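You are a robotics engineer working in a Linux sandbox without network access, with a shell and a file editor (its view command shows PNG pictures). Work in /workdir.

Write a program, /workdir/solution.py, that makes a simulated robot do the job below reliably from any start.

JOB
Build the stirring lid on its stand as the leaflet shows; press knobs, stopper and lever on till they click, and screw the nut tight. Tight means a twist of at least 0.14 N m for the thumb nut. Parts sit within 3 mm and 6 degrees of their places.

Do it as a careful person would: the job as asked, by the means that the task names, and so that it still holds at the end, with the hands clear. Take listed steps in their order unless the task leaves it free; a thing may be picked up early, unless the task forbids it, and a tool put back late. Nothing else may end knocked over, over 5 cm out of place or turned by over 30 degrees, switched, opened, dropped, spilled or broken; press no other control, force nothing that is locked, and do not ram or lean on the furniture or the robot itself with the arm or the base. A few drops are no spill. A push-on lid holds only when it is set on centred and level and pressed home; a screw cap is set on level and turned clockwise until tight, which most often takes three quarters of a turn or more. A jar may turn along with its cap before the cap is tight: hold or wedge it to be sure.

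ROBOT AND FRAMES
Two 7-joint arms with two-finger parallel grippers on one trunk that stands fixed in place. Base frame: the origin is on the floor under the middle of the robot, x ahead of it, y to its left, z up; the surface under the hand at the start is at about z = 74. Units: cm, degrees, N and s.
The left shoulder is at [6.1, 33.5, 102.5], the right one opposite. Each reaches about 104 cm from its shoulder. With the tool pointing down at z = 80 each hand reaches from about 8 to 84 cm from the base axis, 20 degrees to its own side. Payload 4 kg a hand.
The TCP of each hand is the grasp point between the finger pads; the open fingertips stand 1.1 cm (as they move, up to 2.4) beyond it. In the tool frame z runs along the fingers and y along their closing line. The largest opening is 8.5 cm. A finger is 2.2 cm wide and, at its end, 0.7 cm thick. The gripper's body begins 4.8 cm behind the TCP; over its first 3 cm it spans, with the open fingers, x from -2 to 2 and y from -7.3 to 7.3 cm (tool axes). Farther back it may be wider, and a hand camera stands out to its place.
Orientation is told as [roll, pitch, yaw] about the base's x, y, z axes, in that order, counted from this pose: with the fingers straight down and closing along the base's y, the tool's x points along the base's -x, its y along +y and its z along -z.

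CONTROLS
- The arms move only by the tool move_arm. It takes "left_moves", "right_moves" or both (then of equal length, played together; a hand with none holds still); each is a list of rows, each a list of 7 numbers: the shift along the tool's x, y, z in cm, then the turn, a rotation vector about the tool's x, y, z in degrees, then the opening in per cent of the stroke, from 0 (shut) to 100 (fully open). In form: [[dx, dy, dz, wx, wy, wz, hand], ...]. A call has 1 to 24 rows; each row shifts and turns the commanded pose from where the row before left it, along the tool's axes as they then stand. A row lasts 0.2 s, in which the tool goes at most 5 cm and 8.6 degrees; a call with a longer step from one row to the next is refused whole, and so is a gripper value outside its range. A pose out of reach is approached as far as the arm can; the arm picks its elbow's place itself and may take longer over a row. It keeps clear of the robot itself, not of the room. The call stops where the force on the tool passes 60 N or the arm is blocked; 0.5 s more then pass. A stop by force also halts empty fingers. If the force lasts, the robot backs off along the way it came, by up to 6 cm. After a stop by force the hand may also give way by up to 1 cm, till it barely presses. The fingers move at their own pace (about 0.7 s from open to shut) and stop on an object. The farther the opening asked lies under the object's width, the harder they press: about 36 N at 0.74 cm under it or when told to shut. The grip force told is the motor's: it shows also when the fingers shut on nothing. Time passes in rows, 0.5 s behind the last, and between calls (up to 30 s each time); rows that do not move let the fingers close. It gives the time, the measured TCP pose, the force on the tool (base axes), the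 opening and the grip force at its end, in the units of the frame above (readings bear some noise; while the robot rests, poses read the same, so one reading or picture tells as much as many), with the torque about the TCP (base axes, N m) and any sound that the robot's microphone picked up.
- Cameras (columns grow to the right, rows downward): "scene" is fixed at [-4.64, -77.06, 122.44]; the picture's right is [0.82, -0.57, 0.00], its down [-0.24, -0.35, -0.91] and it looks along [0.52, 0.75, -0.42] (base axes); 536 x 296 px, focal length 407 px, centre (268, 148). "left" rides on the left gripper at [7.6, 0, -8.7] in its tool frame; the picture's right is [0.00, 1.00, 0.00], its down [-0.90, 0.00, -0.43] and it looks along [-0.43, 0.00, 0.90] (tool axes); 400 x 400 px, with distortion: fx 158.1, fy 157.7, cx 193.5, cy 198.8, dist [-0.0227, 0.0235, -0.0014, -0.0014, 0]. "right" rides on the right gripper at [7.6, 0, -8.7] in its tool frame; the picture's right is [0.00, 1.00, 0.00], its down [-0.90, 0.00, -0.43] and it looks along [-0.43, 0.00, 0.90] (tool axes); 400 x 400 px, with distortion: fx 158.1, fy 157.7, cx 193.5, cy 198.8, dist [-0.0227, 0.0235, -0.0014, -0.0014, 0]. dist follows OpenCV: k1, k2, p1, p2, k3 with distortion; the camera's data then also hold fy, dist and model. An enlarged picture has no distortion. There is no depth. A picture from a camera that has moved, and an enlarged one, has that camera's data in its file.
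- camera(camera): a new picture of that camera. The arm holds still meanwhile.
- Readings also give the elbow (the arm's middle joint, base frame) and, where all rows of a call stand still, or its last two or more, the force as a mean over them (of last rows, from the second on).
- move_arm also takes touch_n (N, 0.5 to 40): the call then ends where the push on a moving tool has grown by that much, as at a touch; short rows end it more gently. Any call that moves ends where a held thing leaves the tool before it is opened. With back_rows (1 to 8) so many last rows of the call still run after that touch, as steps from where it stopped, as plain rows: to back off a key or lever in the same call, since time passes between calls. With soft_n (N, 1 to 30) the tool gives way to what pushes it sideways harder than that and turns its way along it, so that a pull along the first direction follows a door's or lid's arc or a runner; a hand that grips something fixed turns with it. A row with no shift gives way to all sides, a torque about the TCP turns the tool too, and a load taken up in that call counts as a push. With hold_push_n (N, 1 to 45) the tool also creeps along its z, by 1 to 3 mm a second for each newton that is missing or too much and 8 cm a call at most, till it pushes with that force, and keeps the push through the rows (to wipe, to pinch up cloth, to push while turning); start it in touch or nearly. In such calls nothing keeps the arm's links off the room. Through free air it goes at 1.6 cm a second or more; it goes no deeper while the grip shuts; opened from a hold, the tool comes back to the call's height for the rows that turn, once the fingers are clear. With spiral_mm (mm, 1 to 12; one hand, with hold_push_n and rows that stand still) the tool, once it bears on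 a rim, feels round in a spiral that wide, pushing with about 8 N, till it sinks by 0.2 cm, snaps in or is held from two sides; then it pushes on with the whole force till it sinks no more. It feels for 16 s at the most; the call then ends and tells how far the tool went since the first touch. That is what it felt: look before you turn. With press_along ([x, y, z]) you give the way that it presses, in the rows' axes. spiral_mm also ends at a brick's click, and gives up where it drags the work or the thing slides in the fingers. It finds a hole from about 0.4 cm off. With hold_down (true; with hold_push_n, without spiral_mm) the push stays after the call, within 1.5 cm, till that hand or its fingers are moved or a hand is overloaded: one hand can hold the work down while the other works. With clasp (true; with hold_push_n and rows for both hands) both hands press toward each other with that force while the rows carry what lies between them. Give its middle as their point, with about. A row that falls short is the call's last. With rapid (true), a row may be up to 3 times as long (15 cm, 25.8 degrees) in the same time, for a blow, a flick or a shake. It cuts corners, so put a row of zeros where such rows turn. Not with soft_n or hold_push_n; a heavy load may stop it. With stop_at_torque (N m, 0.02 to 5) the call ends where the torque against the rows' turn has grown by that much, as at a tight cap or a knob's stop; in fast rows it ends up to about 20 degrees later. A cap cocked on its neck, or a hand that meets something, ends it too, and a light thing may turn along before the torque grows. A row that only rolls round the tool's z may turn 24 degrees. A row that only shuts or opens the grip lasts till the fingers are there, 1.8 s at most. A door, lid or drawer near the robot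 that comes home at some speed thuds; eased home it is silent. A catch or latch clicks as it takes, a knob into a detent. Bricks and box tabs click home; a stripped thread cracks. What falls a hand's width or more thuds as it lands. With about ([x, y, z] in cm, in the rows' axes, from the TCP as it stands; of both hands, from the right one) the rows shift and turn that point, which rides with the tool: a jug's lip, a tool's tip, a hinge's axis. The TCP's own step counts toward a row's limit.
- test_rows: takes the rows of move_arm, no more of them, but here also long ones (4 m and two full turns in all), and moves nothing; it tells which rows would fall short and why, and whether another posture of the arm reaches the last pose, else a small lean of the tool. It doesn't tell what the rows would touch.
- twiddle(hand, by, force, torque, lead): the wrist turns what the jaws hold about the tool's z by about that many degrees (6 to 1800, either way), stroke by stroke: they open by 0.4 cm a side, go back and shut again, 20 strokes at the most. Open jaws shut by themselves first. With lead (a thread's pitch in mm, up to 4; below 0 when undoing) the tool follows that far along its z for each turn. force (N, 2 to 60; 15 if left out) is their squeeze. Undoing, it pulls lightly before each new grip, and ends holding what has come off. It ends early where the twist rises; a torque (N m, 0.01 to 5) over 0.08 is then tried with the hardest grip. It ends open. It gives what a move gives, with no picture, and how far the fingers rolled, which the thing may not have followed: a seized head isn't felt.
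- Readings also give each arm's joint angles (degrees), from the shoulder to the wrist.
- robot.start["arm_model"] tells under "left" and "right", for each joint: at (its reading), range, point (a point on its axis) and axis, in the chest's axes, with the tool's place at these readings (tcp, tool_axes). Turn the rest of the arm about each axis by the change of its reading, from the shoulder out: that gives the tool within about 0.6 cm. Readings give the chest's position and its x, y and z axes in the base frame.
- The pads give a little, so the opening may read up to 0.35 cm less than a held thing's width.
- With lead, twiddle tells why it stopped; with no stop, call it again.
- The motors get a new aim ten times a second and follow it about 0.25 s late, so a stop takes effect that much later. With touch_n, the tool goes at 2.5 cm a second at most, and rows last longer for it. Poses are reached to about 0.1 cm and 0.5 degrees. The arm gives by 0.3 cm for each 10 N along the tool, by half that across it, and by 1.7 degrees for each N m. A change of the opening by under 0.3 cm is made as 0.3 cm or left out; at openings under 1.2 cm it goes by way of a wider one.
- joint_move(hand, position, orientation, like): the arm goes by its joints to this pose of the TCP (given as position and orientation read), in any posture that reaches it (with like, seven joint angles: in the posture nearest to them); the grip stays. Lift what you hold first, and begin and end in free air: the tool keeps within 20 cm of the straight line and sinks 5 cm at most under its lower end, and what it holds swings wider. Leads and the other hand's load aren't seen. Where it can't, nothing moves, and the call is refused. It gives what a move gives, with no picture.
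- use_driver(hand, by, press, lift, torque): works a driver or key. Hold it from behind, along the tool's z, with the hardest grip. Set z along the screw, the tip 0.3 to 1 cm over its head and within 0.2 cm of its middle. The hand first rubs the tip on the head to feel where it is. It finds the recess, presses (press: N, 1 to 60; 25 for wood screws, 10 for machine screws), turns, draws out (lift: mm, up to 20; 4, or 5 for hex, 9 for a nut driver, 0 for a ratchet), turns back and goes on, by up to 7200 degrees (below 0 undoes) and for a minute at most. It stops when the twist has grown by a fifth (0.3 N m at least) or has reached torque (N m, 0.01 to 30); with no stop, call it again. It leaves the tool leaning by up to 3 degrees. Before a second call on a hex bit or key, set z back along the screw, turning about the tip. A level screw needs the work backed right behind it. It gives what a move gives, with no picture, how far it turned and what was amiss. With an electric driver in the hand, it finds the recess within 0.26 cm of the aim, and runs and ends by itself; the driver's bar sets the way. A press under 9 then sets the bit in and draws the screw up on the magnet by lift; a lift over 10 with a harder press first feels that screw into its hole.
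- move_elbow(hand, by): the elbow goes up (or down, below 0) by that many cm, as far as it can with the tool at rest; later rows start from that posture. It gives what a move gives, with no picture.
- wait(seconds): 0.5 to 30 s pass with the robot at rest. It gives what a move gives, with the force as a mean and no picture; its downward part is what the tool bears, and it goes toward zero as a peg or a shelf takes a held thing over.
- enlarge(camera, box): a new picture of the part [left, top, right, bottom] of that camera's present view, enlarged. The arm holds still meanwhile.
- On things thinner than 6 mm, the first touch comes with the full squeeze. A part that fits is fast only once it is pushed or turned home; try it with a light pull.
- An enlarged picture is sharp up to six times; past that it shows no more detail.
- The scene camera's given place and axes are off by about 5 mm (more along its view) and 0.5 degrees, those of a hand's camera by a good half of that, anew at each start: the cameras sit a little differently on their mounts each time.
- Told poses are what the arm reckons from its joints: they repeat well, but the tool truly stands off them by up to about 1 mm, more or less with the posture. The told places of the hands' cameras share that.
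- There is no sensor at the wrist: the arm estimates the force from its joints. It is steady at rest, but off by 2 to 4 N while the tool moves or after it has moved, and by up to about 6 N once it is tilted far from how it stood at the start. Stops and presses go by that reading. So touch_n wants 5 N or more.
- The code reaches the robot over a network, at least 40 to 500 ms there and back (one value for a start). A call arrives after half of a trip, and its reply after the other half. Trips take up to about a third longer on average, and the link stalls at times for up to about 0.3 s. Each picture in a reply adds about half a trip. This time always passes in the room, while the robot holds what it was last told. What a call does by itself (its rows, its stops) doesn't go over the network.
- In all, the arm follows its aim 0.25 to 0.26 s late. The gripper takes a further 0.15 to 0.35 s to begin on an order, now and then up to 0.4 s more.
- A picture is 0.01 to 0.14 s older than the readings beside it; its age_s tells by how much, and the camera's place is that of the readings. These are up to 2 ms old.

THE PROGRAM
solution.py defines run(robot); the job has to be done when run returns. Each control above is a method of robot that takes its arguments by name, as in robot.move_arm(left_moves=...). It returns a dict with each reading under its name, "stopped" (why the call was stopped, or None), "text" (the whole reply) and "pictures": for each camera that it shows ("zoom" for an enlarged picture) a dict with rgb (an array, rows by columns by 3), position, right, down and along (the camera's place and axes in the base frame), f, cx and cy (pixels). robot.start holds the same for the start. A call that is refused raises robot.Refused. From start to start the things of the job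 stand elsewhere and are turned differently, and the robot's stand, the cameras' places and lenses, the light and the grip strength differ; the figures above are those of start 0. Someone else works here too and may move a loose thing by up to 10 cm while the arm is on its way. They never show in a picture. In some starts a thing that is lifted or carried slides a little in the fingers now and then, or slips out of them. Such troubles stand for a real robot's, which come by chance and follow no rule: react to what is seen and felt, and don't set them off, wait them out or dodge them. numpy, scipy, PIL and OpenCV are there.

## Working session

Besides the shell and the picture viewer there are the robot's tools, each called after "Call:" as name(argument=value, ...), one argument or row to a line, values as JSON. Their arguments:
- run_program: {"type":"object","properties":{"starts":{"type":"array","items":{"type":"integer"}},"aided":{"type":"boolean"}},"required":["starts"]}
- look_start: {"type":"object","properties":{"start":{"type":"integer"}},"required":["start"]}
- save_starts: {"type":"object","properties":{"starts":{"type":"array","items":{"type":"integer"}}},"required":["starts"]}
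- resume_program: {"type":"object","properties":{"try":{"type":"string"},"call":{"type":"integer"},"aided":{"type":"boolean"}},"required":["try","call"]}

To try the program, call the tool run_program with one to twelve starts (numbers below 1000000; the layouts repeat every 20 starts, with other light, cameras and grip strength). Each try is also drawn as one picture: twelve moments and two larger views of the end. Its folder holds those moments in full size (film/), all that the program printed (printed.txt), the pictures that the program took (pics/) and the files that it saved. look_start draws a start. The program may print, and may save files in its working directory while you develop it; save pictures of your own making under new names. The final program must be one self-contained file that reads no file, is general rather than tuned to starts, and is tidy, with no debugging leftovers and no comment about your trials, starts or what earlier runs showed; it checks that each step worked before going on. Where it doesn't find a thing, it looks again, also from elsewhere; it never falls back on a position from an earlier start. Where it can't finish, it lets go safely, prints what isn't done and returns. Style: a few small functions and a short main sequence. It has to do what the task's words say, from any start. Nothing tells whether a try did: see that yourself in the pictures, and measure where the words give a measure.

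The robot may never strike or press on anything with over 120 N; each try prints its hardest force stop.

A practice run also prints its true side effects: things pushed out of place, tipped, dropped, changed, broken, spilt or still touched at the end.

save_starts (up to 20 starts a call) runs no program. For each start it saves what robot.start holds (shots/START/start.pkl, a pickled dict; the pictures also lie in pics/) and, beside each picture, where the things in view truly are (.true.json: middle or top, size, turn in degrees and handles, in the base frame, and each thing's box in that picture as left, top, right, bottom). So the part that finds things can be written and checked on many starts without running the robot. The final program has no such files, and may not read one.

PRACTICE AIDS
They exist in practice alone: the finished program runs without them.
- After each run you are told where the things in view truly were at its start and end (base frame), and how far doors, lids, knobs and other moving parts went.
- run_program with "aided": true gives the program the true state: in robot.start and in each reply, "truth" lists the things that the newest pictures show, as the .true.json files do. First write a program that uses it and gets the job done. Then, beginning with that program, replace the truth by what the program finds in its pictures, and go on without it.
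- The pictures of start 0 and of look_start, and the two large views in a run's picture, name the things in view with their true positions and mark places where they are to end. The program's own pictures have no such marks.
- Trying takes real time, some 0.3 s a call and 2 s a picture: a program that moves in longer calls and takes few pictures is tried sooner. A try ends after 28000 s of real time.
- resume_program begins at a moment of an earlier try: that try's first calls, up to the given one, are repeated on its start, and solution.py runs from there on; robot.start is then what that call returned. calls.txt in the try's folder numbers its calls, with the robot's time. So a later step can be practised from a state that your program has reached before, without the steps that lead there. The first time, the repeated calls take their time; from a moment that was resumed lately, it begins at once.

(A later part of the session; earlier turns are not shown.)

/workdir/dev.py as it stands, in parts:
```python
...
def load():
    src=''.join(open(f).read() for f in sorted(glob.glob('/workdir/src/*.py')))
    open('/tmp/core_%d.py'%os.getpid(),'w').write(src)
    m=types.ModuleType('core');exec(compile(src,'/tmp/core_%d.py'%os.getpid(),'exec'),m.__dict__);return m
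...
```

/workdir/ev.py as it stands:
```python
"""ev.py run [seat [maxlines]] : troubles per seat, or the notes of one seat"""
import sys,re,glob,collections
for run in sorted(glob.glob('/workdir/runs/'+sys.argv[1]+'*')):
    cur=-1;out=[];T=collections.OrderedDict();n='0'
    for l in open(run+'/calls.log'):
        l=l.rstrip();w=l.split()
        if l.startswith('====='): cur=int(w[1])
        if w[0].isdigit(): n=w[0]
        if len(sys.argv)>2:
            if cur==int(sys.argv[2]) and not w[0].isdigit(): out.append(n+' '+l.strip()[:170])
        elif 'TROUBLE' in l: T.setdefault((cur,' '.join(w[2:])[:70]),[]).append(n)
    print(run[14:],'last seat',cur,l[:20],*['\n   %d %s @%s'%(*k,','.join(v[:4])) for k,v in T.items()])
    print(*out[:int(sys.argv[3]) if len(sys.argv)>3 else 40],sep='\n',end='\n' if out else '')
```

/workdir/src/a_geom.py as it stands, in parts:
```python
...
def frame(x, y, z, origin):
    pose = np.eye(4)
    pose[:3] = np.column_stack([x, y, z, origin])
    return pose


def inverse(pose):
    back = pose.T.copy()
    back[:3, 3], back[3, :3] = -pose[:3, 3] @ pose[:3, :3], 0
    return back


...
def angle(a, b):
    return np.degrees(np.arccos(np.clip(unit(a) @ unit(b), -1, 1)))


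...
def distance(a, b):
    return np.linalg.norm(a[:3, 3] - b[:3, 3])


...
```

```bash
cd /workdir && cp bak/solution_061.py solution.py && python ev.py 062 && grep -H "passed\|SLIDE" runs/062*/calls.log | cut -c1-200; for s in 93 72; do python ev.py 062_start$s 13 60; done
```

```text
062_start70 last seat 15 cpu 110 
   1 the lid slipped in the fingers @141 
   9 the lever slipped in the fingers @702
062_start72 last seat 15 cpu 115 
   14 the drive bar is not where it was @814
062_start93 last seat 15 cpu 117 
   9 the lever has swung round in the fingers @583 
   9 the lever slipped in the fingers @584 
   15 the thumb nut is not where it was @935
062_start97 last seat 15 cpu 143 
   10 the seal was not gripped as planned @722
runs/062_start70/calls.log:   SLIDE knob tool [-0.19  0.14 -0.01] world [ 0.18 -0.14  0.05] tilt 0 true t88 y104 w1.98
runs/062_start70/calls.log:   SLIDE knob tool [-0.05  0.21  0.02] world [ 0.19 -0.1  -0.02] tilt 1 true t1 y15 w1.44
runs/062_start70/calls.log:   SLIDE stopper tool [-0.17 -0.    0.14] world [ 0.01  0.04 -0.22] tilt 2 true t1 y-94 w1.29
runs/062_start70/calls.log:   SLIDE long spring tool [ 0.17 -0.11  0.06] world [-0.13 -0.15 -0.06] tilt 0 true t0 y87 w1.37
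runs/062_start70/calls.log:   SLIDE thumb nut tool [-0.18 -0.05  0.09] world [ 0.19 -0.05 -0.09] tilt -0 true t0 y33 w2.36
runs/062_start72/calls.log:   SLIDE lid tool [-0.1   0.27  0.05] world [ 0.25  0.13 -0.08] tilt 2 true t2 y-70 w2.05
runs/062_start72/calls.log:   SLIDE lever tool [ 0.02 -0.2   0.05] world [ 0.2  -0.03 -0.05] tilt 0 true t1 y-90 w1.58
runs/062_start72/calls.log:   SLIDE seal tool [-0.03  0.05 -0.05] world [0.06 0.02 0.05] tilt -102 true t2 y-82 w1.69
runs/062_start93/calls.log:   SLIDE lid tool [-0.09  0.32  0.31] world [ 0.33  0.08 -0.31] tilt 4 true t4 y-83 w2.04
runs/062_start93/calls.log:   SLIDE lid tool [0.03 0.05 0.02] world [ 0.03  0.05 -0.02] tilt -4 true t0 y-90 w2.04
runs/062_start93/calls.log:   SLIDE knob tool [0.04 0.24 0.04] world [ 0.06 -0.24  0.02] tilt -0 true t0 y179 w1.48
runs/062_start93/calls.log:   SLIDE knob tool [-0.09  0.15  0.12] world [-0.08 -0.14 -0.14] tilt -0 true t21 y134 w1.48
runs/062_start93/calls.log:   SLIDE stopper tool [ 0.15 -0.12 -0.15] world [ 0.07 -0.23  0.05] tilt -0 true t0 y-108 w1.28
runs/062_start93/calls.log:   SLIDE lever tool [-0.6 -0.  -0.5] world [-0.   0.6  0.5] tilt -15 true t9 y-88 w1.44
runs/062_start93/calls.log:   SLIDE seal tool [-0.01  0.05  0.05] world [ 0.04 -0.03 -0.06] tilt -25 true t35 y-55 w1.72
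runs/062_start93/calls.log:   SLIDE seal tool [-0.01 -0.06  0.03] world [-0.05  0.03 -0.03] tilt -66 true t3 y-48 w1.72
runs/062_start97/calls.log:   SLIDE knob tool [-0.12 -0.16  0.09] world [-0.16  0.05 -0.15] tilt 2 true t1 y-72 w1.47
runs/062_start97/calls.log:   SLIDE knob tool [ 0.08 -0.22  0.15] world [-0.16  0.22 -0.01] tilt 4 true t2 y97 w1.47
runs/062_start97/calls.log:   SLIDE thumb nut tool [-0.2   0.08 -0.06] world [0.   0.16 0.15] tilt 1 true t90 y151 w2.34
runs/062_start97/calls.log:   SLIDE thumb nut tool [-0.09 -0.13  0.15] world [ 0.16  0.11 -0.09] tilt 0 true t90 y-104 w1.68
062_start93 last seat 15 cpu 117
800 ===== 13 washer
811 recognise washer 0.76 [52.42 -2.65 76.11] t0.0 y-0.4 ERR [0.02 0.05 0.01] true t0 y-90
811 plan_move r 4.6 w2.1 pick(3.0 tilt 0 yaw -60 o3.3) place(0.0 tilt 0 yaw -15 o3.3) end tilt 180
815 refit washer 1.00 [52.45 -2.65 76.11] t180.0 y-59.1 moved [ 0.04  0.   -0.  ] ERR [0.05 0.05 0.01] true t0 y-90
818 lower 0.26
821 seen_in_hand washer [52.46 -2.64 79.34] t179.9 y-60.3 moved [0. 0. 0.] ERR [0.06 0.06 0.14] true t1 y-83
824 seen_in_hand washer [ 57.55 -14.96  79.67] t179.8 y-14.9 moved [0. 0. 0.] ERR [0.15 0.04 0.17] true t1 y-38
826 lower 0.27
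834 recognise washer 0.62 [ 57.38 -14.87  76.53] t0.4 y-0.8 ERR [ 0.08  0.03 -0.07] true t0 y-38
834 plan_move r 0.7 w2.1 pick(0.2 tilt 0 yaw -16 o3.3) place(0.2 tilt 0 yaw 15 o3.3) end tilt 180
837 refit washer 0.99 [ 57.46 -14.88  76.53] t179.6 y166.7 moved [ 0.09 -0.01  0.  ] ERR [ 0.16  0.02 -0.07] true t0 y-38
839 lower -0.05
842 seen_in_hand washer [ 57.54 -14.87  80.  ] t179.5 y164.2 moved [0. 0. 0.] ERR [ 0.14  0.03 -0.1 ] true t0 y-38
846 fit lid 0.81 [52.9  11.36 82.89] t0.0 y-89.8 moved [ 0.01  0.02 -0.  ] ERR [ 0.    0.06 -0.01] true t0 y-90
847 seen_in_hand washer [52.86 13.97 91.29] t179.8 y-164.5 moved [0. 0. 0.] ERR [ 0.06  0.17 -0.01] true t0 y-7
849 fit lid 0.80 [52.92 11.39 82.89] t0.0 y-89.7 moved [0.02 0.03 0.  ] ERR [ 0.02  0.09 -0.01] true t0 y-90
850 seen_in_hand washer [52.88 14.   89.26] t179.7 y-165.0 moved [0. 0. 0.] ERR [ 0.08  0.1  -0.14] true t1 y-7
852 lower -0.02
853 lower 0.02
856 fit lid 0.71 [52.91 11.38 82.89] t0.0 y-89.7 moved [-0.01 -0.01  0.  ] ERR [ 0.01  0.08 -0.01] true t0 y-90
857 refit washer 0.93 [52.9  14.   86.39] t0.0 y-89.5 moved [-0.01 -0.03 -0.  ] ERR [-0.    0.1  -0.01] true t0 y-7
857 STATE 14 call 857 cpu 102
062_start72 last seat 15 cpu 115
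743 ===== 13 washer
755 recognise washer 1.00 [42.4  -7.65 76.17] t0.0 y-0.1 ERR [-0.    0.05  0.07] true t0 y-90
755 plan_move r 4.7 w2.1 pick(3.0 tilt 0 yaw -60 o3.3) place(0.0 tilt 0 yaw -15 o3.3) end tilt 180
759 refit washer 1.00 [42.39 -7.65 76.17] t180.0 y-56.7 moved [-0. -0. -0.] ERR [-0.01  0.05  0.07] true t0 y-90
762 lower 0.24
765 seen_in_hand washer [42.41 -7.62 79.6 ] t179.9 y-59.8 moved [0. 0. 0.] ERR [ 0.01 -0.02  0.1 ] true t0 y-89
768 seen_in_hand washer [ 47.3  -20.01  79.67] t179.8 y-14.6 moved [0. 0. 0.] ERR [-0.   -0.01  0.07] true t0 y-44
770 lower 0.14
778 recognise washer 0.88 [ 47.31 -19.94  76.64] t0.4 y-0.3 ERR [0.01 0.06 0.04] true t0 y-44
778 plan_move r 0.8 w2.1 pick(0.2 tilt 0 yaw -0 o3.3) place(0.2 tilt 0 yaw 15 o3.3) end tilt 0
781 refit washer 1.00 [ 47.33 -19.95  76.64] t0.4 y175.8 moved [ 0.02 -0.02 -0.  ] ERR [0.03 0.05 0.04] true t0 y-44
783 lower -0.06
786 seen_in_hand washer [ 47.34 -19.96  80.13] t0.7 y180.0 moved [0. 0. 0.] ERR [0.04 0.04 0.03] true t1 y-44
789 fit lid 0.77 [42.83  6.39 82.95] t0.0 y-90.0 moved [0.06 0.02 0.  ] ERR [ 0.03 -0.01  0.05] true t0 y-90
790 seen_in_hand washer [42.76  8.95 91.33] t0.3 y-165.3 moved [0. 0. 0.] ERR [-0.04 -0.05  0.03] true t1 y-29
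792 fit lid 0.81 [42.78  6.39 82.95] t0.0 y-90.0 moved [-0.05 -0.    0.  ] ERR [-0.02 -0.01  0.05] true t0 y-90
793 seen_in_hand washer [42.89  9.02 89.28] t0.2 y-164.8 moved [0. 0. 0.] ERR [-0.01  0.02 -0.02] true t0 y-29
795 lower -0.03
796 lower 0.02
799 fit lid 0.81 [42.82  6.41 82.95] t0.0 y-90.1 moved [0.04 0.02 0.  ] ERR [0.02 0.01 0.05] true t0 y-90
800 refit washer 0.92 [42.82  9.15 86.45] t0.0 y-87.5 moved [ 0.    0.09 -0.  ] ERR [0.02 0.05 0.05] true t0 y-29
800 STATE 14 call 800 cpu 103
```

```bash
cd /workdir && awk '$1>=570 && $1<=590 {p=1} $1>590 && $1 ~ /^[0-9]+$/ {exit} p' runs/062_start93/calls.log | cut -c1-230; echo; awk '$1 ~ /^[0-9]+$/ && $1>=688 {p=1} $1>706 && $1 ~ /^[0-9]+$/ {exit} p' runs/062_start70/calls.log | cut -c1-230; echo;  awk '$1 ~ /^[0-9]+$/ && $1>=130 {p=1} $1>145 && $1 ~ /^[0-9]+$/ {exit} p' runs/062_start70/calls.log | cut -c1-230
```

```text
570 reseat move_arm l=(2,[-0.04,-0.02,-0.04,-0.25,0.0,0.28],28.2) -> [42.56,12.2,90.78] [0.4,-0.1,104.7] [-1.3,2.0,-2.7] 2.4 
571 reseat enlarge camera=left box=[43,45,136,138] 0.6s
572 reseat move_arm l=(4,[11.03,-1.5,0.45,0.43,0.15,-15.22],28.2) -> [47.68,2.26,90.25] [-0.3,0.1,119.9] [1.1,1.7,-2.2] 2.4 
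573 reseat enlarge camera=left box=[103,166,169,232] 0.6s
   refit short spring 0.95 [52.94  4.85 83.9 ] t0.8 y-69.4 moved [-0.08  0.04  0.04] ERR [-0.06  0.05 -0.1 ] true t0 y-82
   plan_move l 1.8 w1.6 pick(0.2 tilt 0 yaw 90 o2.8) place(0.2 tilt 0 yaw 90 o2.8) end tilt 0
574 close_on move_arm l=(1,[0.0,0.0,0.0,0.0,0.0,0.0],32.9) -> [47.69,2.29,90.28] [-0.3,0.2,119.9] [1.1,1.8,-2.4] 2.8 
575 travel joint_move hand=left -> [54.09,-6.43,87.42] [0.1,-0.1,105.0] [-0.1,2.3,-2.0] 2.8 
576 travel joint_move hand=left -> [57.43,-13.6,83.08] [0.2,-0.1,90.2] [-2.4,2.4,-2.6] 2.8 
577 travel move_arm l=(2,[-0.0,-0.05,0.03,0.25,0.1,0.17],32.9) -> [57.6,-13.57,83.03] [-0.3,0.4,89.8] [-1.7,1.5,-3.4] 2.8 
578 glance enlarge camera=left box=[147,134,242,229] 0.5s
   refit lever 0.91 [ 57.42 -15.96  76.71] t0.0 y-89.9 moved [-0.07 -0.02 -0.  ] ERR [0.02 0.04 0.01] true t0 y-90
579 close_on move_arm l=(2,[0.04,0.19,1.47,-0.25,-0.4,-0.22],32.9) -> [57.32,-13.62,81.49] [0.1,0.0,90.3] [0.0,2.0,-1.5] 2.8 
580 close_on move_arm l=(11,[-0.0,-0.09,2.44,0.15,0.0,0.28],32.9) touch_n=6.0 -> [57.41,-13.62,79.13] [-0.1,-0.3,90.0] [0.6,2.2,-2.8] 2.8 
   lower 0.08
581 close_on move_arm l=(1,[0.0,0.0,0.0,0.0,0.0,0.0],0.0) -> [57.42,-13.62,79.14] [-0.1,-0.3,90.0] [0.6,2.2,-2.7] 1.6 
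582 take move_arm l=(5,[-0.02,-0.01,-3.5,0.0,0.0,0.0],0.0) -> [57.45,-13.63,82.65] [-0.1,-0.3,90.0] [-1.6,1.0,-2.9] 1.44 
583 check_hold enlarge camera=left box=[138,144,247,253] 0.4s
   SLIDE lever tool [-0.6 -0.  -0.5] world [-0.   0.6  0.5] tilt -15 true t9 y-88 w1.44
   seen_in_hand lever [ 57.41 -15.61  78.53] t26.2 y-89.7 moved [-0.04  0.35 -1.67] ERR [ 0.01 -0.81  1.33] true t9 y-88
   TROUBLE check_hold the lever has swung round in the fingers
584 put_away move_arm l=(4,[-0.01,-0.0,-1.0,0.0,0.0,0.0],0.0) -> [57.45,-13.62,82.63] [-0.1,-0.3,90.0] [-1.4,1.1,-3.0] 0.0 stopped in row 1 (left hand): the held thing left the tool; the commanded pose is now the measured one
   TROUBLE put_away the lever slipped in the fingers
585 recover move_arm l=(1,[0.0,0.0,0.0,0.0,0.0,0.0],32.9) -> [57.44,-13.61,82.6] [-0.1,-0.3,90.0] [0.0,0.3,-3.6] 2.8 
586 restock move_arm l=(2,[-0.01,-0.0,-1.5,0.0,0.0,0.0],32.9) -> [57.47,-13.63,84.12] [-0.1,-0.3,90.0] [-0.5,1.0,-2.1] 2.8 
587 restock joint_move hand=left -> [59.94,11.25,96.6] [-0.4,8.7,50.0] [-0.1,2.2,-2.5] 2.8 
588 restock joint_move hand=left -> [50.45,29.95,105.3] [0.3,0.0,0.0] [-0.4,0.8,-3.0] 2.8 
589 restock move_arm l=(2,[-0.05,0.02,-0.01,0.35,0.0,0.08],32.9) -> [50.54,30.0,105.32] [-0.5,0.0,0.0] [-0.8,1.1,-2.7] 2.8 
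590 restock enlarge camera=left box=[0,0,136,136] 0.6s

688 reseat move_arm l=(2,[0.02,0.02,0.02,-0.08,-0.0,0.41],28.2) -> [51.71,3.67,90.35] [0.2,0.2,-45.4] [-0.1,2.0,-0.6] 2.39 
689 reseat enlarge camera=left box=[111,172,177,238] 0.4s
690 reseat move_arm l=(5,[-3.45,-14.64,-0.4,0.27,-0.22,29.91],28.2) -> [41.25,-7.38,90.78] [0.0,-0.1,-75.4] [-0.4,1.7,-0.3] 2.39 
691 reseat enlarge camera=left box=[247,118,315,186] 0.4s
692 reseat joint_move hand=left -> [41.91,-11.66,88.67] [-0.1,14.7,-150.1] [-0.9,2.6,0.3] 2.39 
693 reseat move_arm l=(2,[0.01,0.01,0.01,0.05,0.29,0.21],28.2) -> [41.88,-11.67,88.68] [0.0,15.4,-150.0] [-0.5,2.6,0.4] 2.39 
694 reseat enlarge camera=left box=[75,67,153,145] 0.5s
   refit short spring 0.94 [47.86 -0.06 83.92] t0.7 y-103.6 moved [ 0.02 -0.02  0.02] ERR [-0.04  0.04 -0.08] true t0 y27
   plan_move l 1.4 w1.6 pick(0.2 tilt 0 yaw -90 o2.8) place(0.7 tilt 0 yaw -91 o2.2) end tilt 0
695 close_on move_arm l=(1,[0.0,0.0,0.0,0.0,0.0,0.0],32.9) -> [41.89,-11.67,88.67] [0.0,15.4,-150.0] [-0.6,2.5,0.4] 2.81 
696 travel joint_move hand=left -> [52.47,-18.05,82.53] [-0.1,-0.2,-89.8] [0.3,1.4,-0.3] 2.81 
697 travel move_arm l=(2,[-0.06,0.01,0.05,0.02,0.19,0.38],32.9) -> [52.49,-18.16,82.43] [0.1,0.3,-90.3] [0.3,1.9,-0.3] 2.81 
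698 glance enlarge camera=left box=[152,188,237,273] 0.4s
   refit lever 0.92 [ 52.39 -20.9   76.74] t0.0 y-90.0 moved [-0.1  0.  -0. ] ERR [-0.01  0.1   0.04] true t0 y-90
699 close_on move_arm l=(2,[0.04,-0.1,1.45,0.22,-0.31,-0.01],32.9) -> [52.4,-18.08,81.01] [-0.1,-0.2,-90.3] [-0.2,1.5,0.2] 2.81 
700 close_on move_arm l=(12,[-0.03,-0.01,2.53,0.02,0.19,-0.01],32.9) touch_n=6.0 -> [52.37,-18.06,78.43] [-0.1,-0.1,-90.3] [-0.7,1.5,-0.4] 2.81 
   lower -0.05
701 close_on move_arm l=(1,[0.0,0.0,0.0,0.0,0.0,0.0],0.0) -> [52.37,-18.06,78.45] [-0.1,-0.2,-90.3] [-0.8,1.5,-0.1] 1.6 
702 take move_arm l=(5,[-0.01,-0.01,-3.5,0.0,0.0,0.0],0.0) -> [52.35,-18.14,81.97] [-0.1,-0.2,-90.3] [0.7,2.1,-0.4] 0.0 stopped in row 5 (left hand): the held thing left the tool; the commanded pose is now the measured one
   TROUBLE take the lever slipped in the fingers
703 recover move_arm l=(1,[0.0,0.0,0.0,0.0,0.0,0.0],32.9) -> [52.35,-18.14,81.98] [-0.1,-0.2,-90.3] [0.8,2.3,-0.5] 2.81 
704 restock joint_move hand=left -> [54.73,3.95,94.96] [10.7,7.5,-51.7] [-1.0,1.6,0.3] 2.81 
705 restock joint_move hand=left -> [45.46,25.03,105.36] [0.1,-0.1,-0.1] [-0.4,0.4,-0.2] 2.81 
706 restock move_arm l=(2,[-0.01,0.0,0.02,0.22,0.09,0.21],32.9) -> [45.47,25.02,105.36] [0.0,-0.1,0.0] [0.3,1.0,-0.4] 2.81 

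130 examine enlarge camera=left box=[164,131,303,270] 0.5s
131 examine move_arm l=(5,[-14.55,-5.7,0.64,-0.25,-0.27,-15.09],23.5) -> [41.11,19.48,89.73] [-0.1,0.1,-15.3] [0.5,0.5,0.3] 2.01 
132 examine enlarge camera=left box=[167,0,400,233] 0.5s
   recognise lid 0.82 [35.99 34.59 76.54] t0.0 y68.4 ERR [-0.01 -0.01 -0.06] true t0 y69
   plan_move l 1.1 w2.2 pick(0.9 tilt 0 yaw 98 o3.4) place(0.2 tilt 0 yaw -60 o3.4) end tilt 0
133 close_on move_arm l=(1,[0.0,0.0,0.0,0.0,0.0,0.0],40.0) -> [41.08,19.51,89.74] [-0.1,0.1,-15.3] [0.5,0.5,0.3] 3.38 
134 travel joint_move hand=left -> [36.34,29.12,84.14] [-7.5,-0.7,-136.2] [0.0,1.6,-0.6] 3.38 
135 travel joint_move hand=left -> [35.03,32.11,82.83] [0.2,-0.1,98.4] [0.9,0.7,-0.5] 3.38 
136 travel move_arm l=(2,[-0.02,0.01,-0.03,0.32,0.09,0.27],40.0) -> [35.02,32.12,82.83] [-0.3,0.2,98.4] [0.5,0.9,-0.3] 3.38 
137 glance enlarge camera=left box=[96,137,270,310] 0.5s
   refit lid 0.83 [36.02 34.63 76.54] t0.0 y68.5 moved [0.03 0.04 0.  ] ERR [ 0.02  0.03 -0.06] true t0 y69
138 close_on move_arm l=(2,[-0.04,-0.02,1.47,-0.18,-0.21,0.18],40.0) -> [34.97,32.12,81.46] [0.2,0.0,97.9] [0.0,1.4,0.1] 3.38 
139 close_on move_arm l=(12,[-0.03,-0.08,2.6,0.32,-0.01,-0.32],40.0) touch_n=6.0 -> [35.13,32.18,78.84] [-0.5,-0.2,98.4] [0.9,1.8,1.4] 3.38 
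   lower -0.02
140 close_on move_arm l=(1,[0.0,0.0,0.0,0.0,0.0,0.0],0.0) -> [35.15,32.2,78.91] [-0.3,-0.1,98.4] [0.1,2.1,5.0] 2.13 
141 take move_arm l=(5,[-0.01,-0.02,-3.5,0.0,0.0,0.0],0.0) -> [35.12,32.16,82.29] [-0.5,-0.2,98.5] [0.3,-0.3,0.9] 0.0 stopped in row 5 (left hand): the held thing left the tool; the commanded pose is now the measured one
   TROUBLE take the lid slipped in the fingers
142 recover move_arm l=(1,[0.0,0.0,0.0,0.0,0.0,0.0],39.2) -> [35.12,32.16,82.28] [-0.5,-0.2,98.5] [0.4,-0.4,0.9] 3.27 
143 restock joint_move hand=left -> [42.89,29.81,92.28] [0.5,-2.9,50.5] [1.0,0.9,-0.8] 3.27 
144 restock joint_move hand=left -> [45.53,25.05,105.34] [0.1,-0.3,-0.1] [0.2,1.4,-0.2] 3.27 
145 restock move_arm l=(2,[0.03,-0.0,-0.0,0.22,0.29,0.21],39.2) -> [45.5,25.05,105.34] [-0.2,0.4,-0.1] [-0.1,1.1,0.6] 3.27 
```

View /workdir/runs/061_start97/film.png

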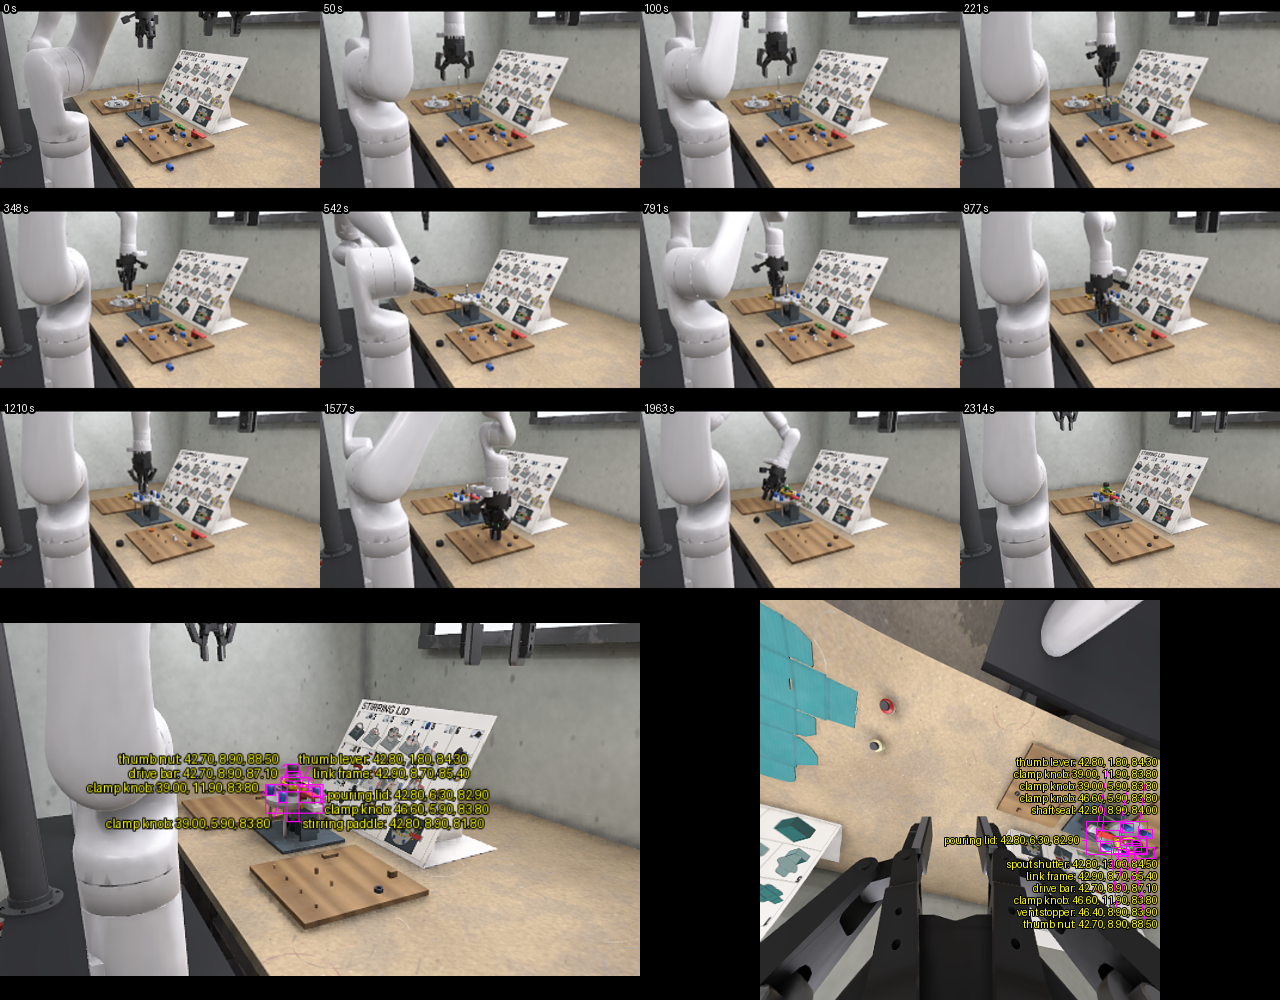

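```bash
cd /workdir && cat > tl2.py <<'E'
import glob,json,os,dev,sys,numpy as np
C=dev.load();run=glob.glob('runs/'+sys.argv[1]+'*')[0];lo,hi=map(int,sys.argv[2:4])
calls=[l.split() for l in open(run+'/calls.txt')]
F=sorted(glob.glob(run+'/pics/*_zoom.json'),key=lambda f:int(os.path.basename(f).split('_')[0]));it=iter(F);prev=None;t0=0;line=''
for c in calls:
    n,t=int(c[0]),float(c[1])
    if c[3]=='enlarge':
        f=next(it)
        if lo<=n<=hi:
            d=json.load(open(f));T=C.frame(d['right'],d['down'],d['along'],d['position'])@C.inverse(C.CAMERA)
            if prev is None or C.distance(T,prev)>.05: print(line,'|',n,'p'+os.path.basename(f)[:-10],T[:3,3].round(1),'t%.0f'%C.angle(T[:3,2],-C.Z))
            line='';prev=T
    elif lo<=n<=hi: line+=' %s%.1f'%(c[3][0],t-t0)
    t0=t
E
python tl2.py 061_start97 100 260
```

```text
 m1.3 | 101 p124 [47.9 10.  91.8] t15
 m6.2 j2.8 m1.4 | 105 p129 [46.4 25.6 91.7] t0
 m1.7 m3.2 m1.5 m2.0 | 110 p135 [46.4 25.5 91.3] t1
 m3.4 | 112 p137 [43.  9. 92.] t0
 m2.6 | 115 p140 [43.   8.9 90.2] t0
 m1.9 m2.7 m2.8 m1.6 m2.1 | 122 p148 [43.   8.8 91.6] t0
 m1.8 j2.8 m1.4 | 127 p154 [39.1 37.5 89.8] t0
 m2.4 | 129 p156 [28.8 24.4 90.4] t0
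 j3.5 m1.4 | 132 p160 [37.2 13.1 88.1] t15
 m10.0 j5.8 j5.7 m1.3 | 137 p166 [35.6 27.  82.9] t0
 j5.1 j4.2 m1.4 | 141 p171 [ 40.5  24.9 105.2] t0
 j3.1 m1.3 | 149 p179 [ 40.5  40.9 105.2] t0
 m3.0 j2.5 j2.4 m1.3 | 159 p190 [40.6 -7.1 95.3] t0
 j3.1 m1.4 | 167 p198 [ 40.5 -23.1  95.2] t0
 m7.9 m2.6 | 175 p207 [44.1 45.4 89.8] t0
 m2.3 | 177 p209 [33.2 34.1 90.3] t0
 j2.7 j2.4 m1.3 | 181 p214 [43.4 21.  89.8] t0
 m8.7 j5.4 j5.3 m1.4 | 186 p220 [38.6 27.6 82.9] t0
 m1.8 m3.3 m1.8 m2.0 | 191 p225 [38.6 27.6 82.3] t0
 m3.5 j4.6 j4.5 m1.6 | 196 p231 [42.9  8.9 94.7] t0
 m2.4 | 199 p234 [42.9  8.9 92.8] t1
 m1.7 m2.8 m5.7 m4.8 m1.5 m2.2 | 207 p243 [43.1  8.9 89.1] t1
 m1.9 j2.4 j2.3 m1.4 j3.1 j2.8 m1.4 | 216 p253 [30.2 -5.  81.8] t0
 m2.1 | 218 p255 [ 24.1 -12.8  82.2] t1
 j3.2 m1.3 | 221 p258 [ 32.1 -20.3  81.8] t0
 m4.5 j2.7 j2.6 m1.4 m1.7 j3.0 j2.8 m1.3 | 230 p268 [26.4 -9.1 80.7] t0
 m1.7 m3.4 m1.5 m2.0 | 235 p273 [26.3 -9.  80.2] t0
 m2.0 j3.8 m1.5 | 239 p278 [46.7  6.  89. ] t0
 m2.3 | 242 p281 [46.9  5.8 87. ] t1
 m1.7 m2.8 m1.5 m1.6 m1.9 m2.2 | 250 p289 [46.7  5.9 88.6] t0
 j2.7 j2.4 m1.4 j3.2 j3.2 m1.3 | 257 p297 [ 39.  -14.   82.8] t0
 m2.1 | 259 p299 [ 33.4 -24.   83.3] t0
```

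```bash
cd /workdir && grep -h -o "stopped[^;]*" runs/0[4-6]*/calls.log | sed 's/row [0-9]*//; s/[0-9.]\+/N/g; s/left hand\|right hand/hand/' | cut -c1-90 | sort | uniq -c | sort -rn | head; grep -H "blocked\|over the limit\|60 N" runs/0[3-6]*/calls.log | cut -c1-260 | head -20
```

```text
    138 stopped in  (hand): the force on the tool changed by as much as was asked
     25 stopped in  (hand): it sank and bears again, or is held from two sides
     12 stopped in  (hand): the held thing left the tool
      1 stopped in  (hand): the arm was blocked (hand on something outside)
runs/040_start33/calls.log:762 examine move_arm r=(3,[-1.44,-6.07,3.03,9.31,-3.68,-0.22],23.2) -> [58.61,10.1,89.12] [11.1,3.5,-134.4] [0.8,-2.5,2.3] 1.96 stopped in row 2 (right hand): the arm was blocked (hand on something outside); the commanded pose is now
```

```bash
cd /workdir && cat src/*.py > solution.py && cp solution.py bak/solution_063.py && cp -r src bak/src_063 && python -m py_compile solution.py && awk 'length>120' solution.py | wc -l && (python -m pyflakes solution.py 2>&1 | head -3); diff bak/solution_061.py solution.py
```

```text
0
python3.13: No module named pyflakes
723a724
> LEVER_REST = (8.46, -4.5, 2.4)
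1420c1421,1422
<         cost = 2 * (1 - covered) + 1.5 * np.clip(0.7 - deepest, 0, None) + 0.4 * abs(aside) + 0.05 * beyond
---
>         shallow = np.clip((1.1 if kind is WASHER else 0.7) - deepest, 0, None)
>         cost = 2 * (1 - covered) + 1.5 * shallow + 0.4 * abs(aside) + 0.05 * beyond
1555a1558,1564
> def plan_perch(bench, thing):
>     """A way to set the thin washer on the lever's empty rest, where the fingers can reach well past it, or None."""
>     goals = [board.pose @ shift(*LEVER_REST) for board in bench.all(SMALL_BOARD)]
>     wanted = thing.kind is WASHER and goals and np.linalg.norm(thing.middle - goals[0][:3, 3]) > 0.6
>     return plan_move(bench, thing, goals, 22, 3.0) if wanted else None
> 
> 
1702c1711
<     """Sets the part in hand on the table as planned."""
---
>     """Sets the part in hand down as planned."""
1732,1738c1741,1745
<     """Takes a part so that it can go straight down on its seat, standing it up on the table first if need be."""
<     for _ in range(6):
<         plan = plan_seating(bench, thing, seat)
<         if plan:
<             take(bench, thing, plan)
<             return plan
<         plan = plan_regrasp(bench, thing) or plan_rough(bench, thing)
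---
>     """Takes a part so that it can go straight down on its seat, setting it down for a better hold if need be."""
>     for regrips in range(6):
>         perch = regrips < 2 and plan_perch(bench, thing)
>         direct = not perch and plan_seating(bench, thing, seat)
>         plan = perch or direct or plan_regrasp(bench, thing) or plan_rough(bench, thing)
1739a1747,1748
>         if direct:
>             return plan
```

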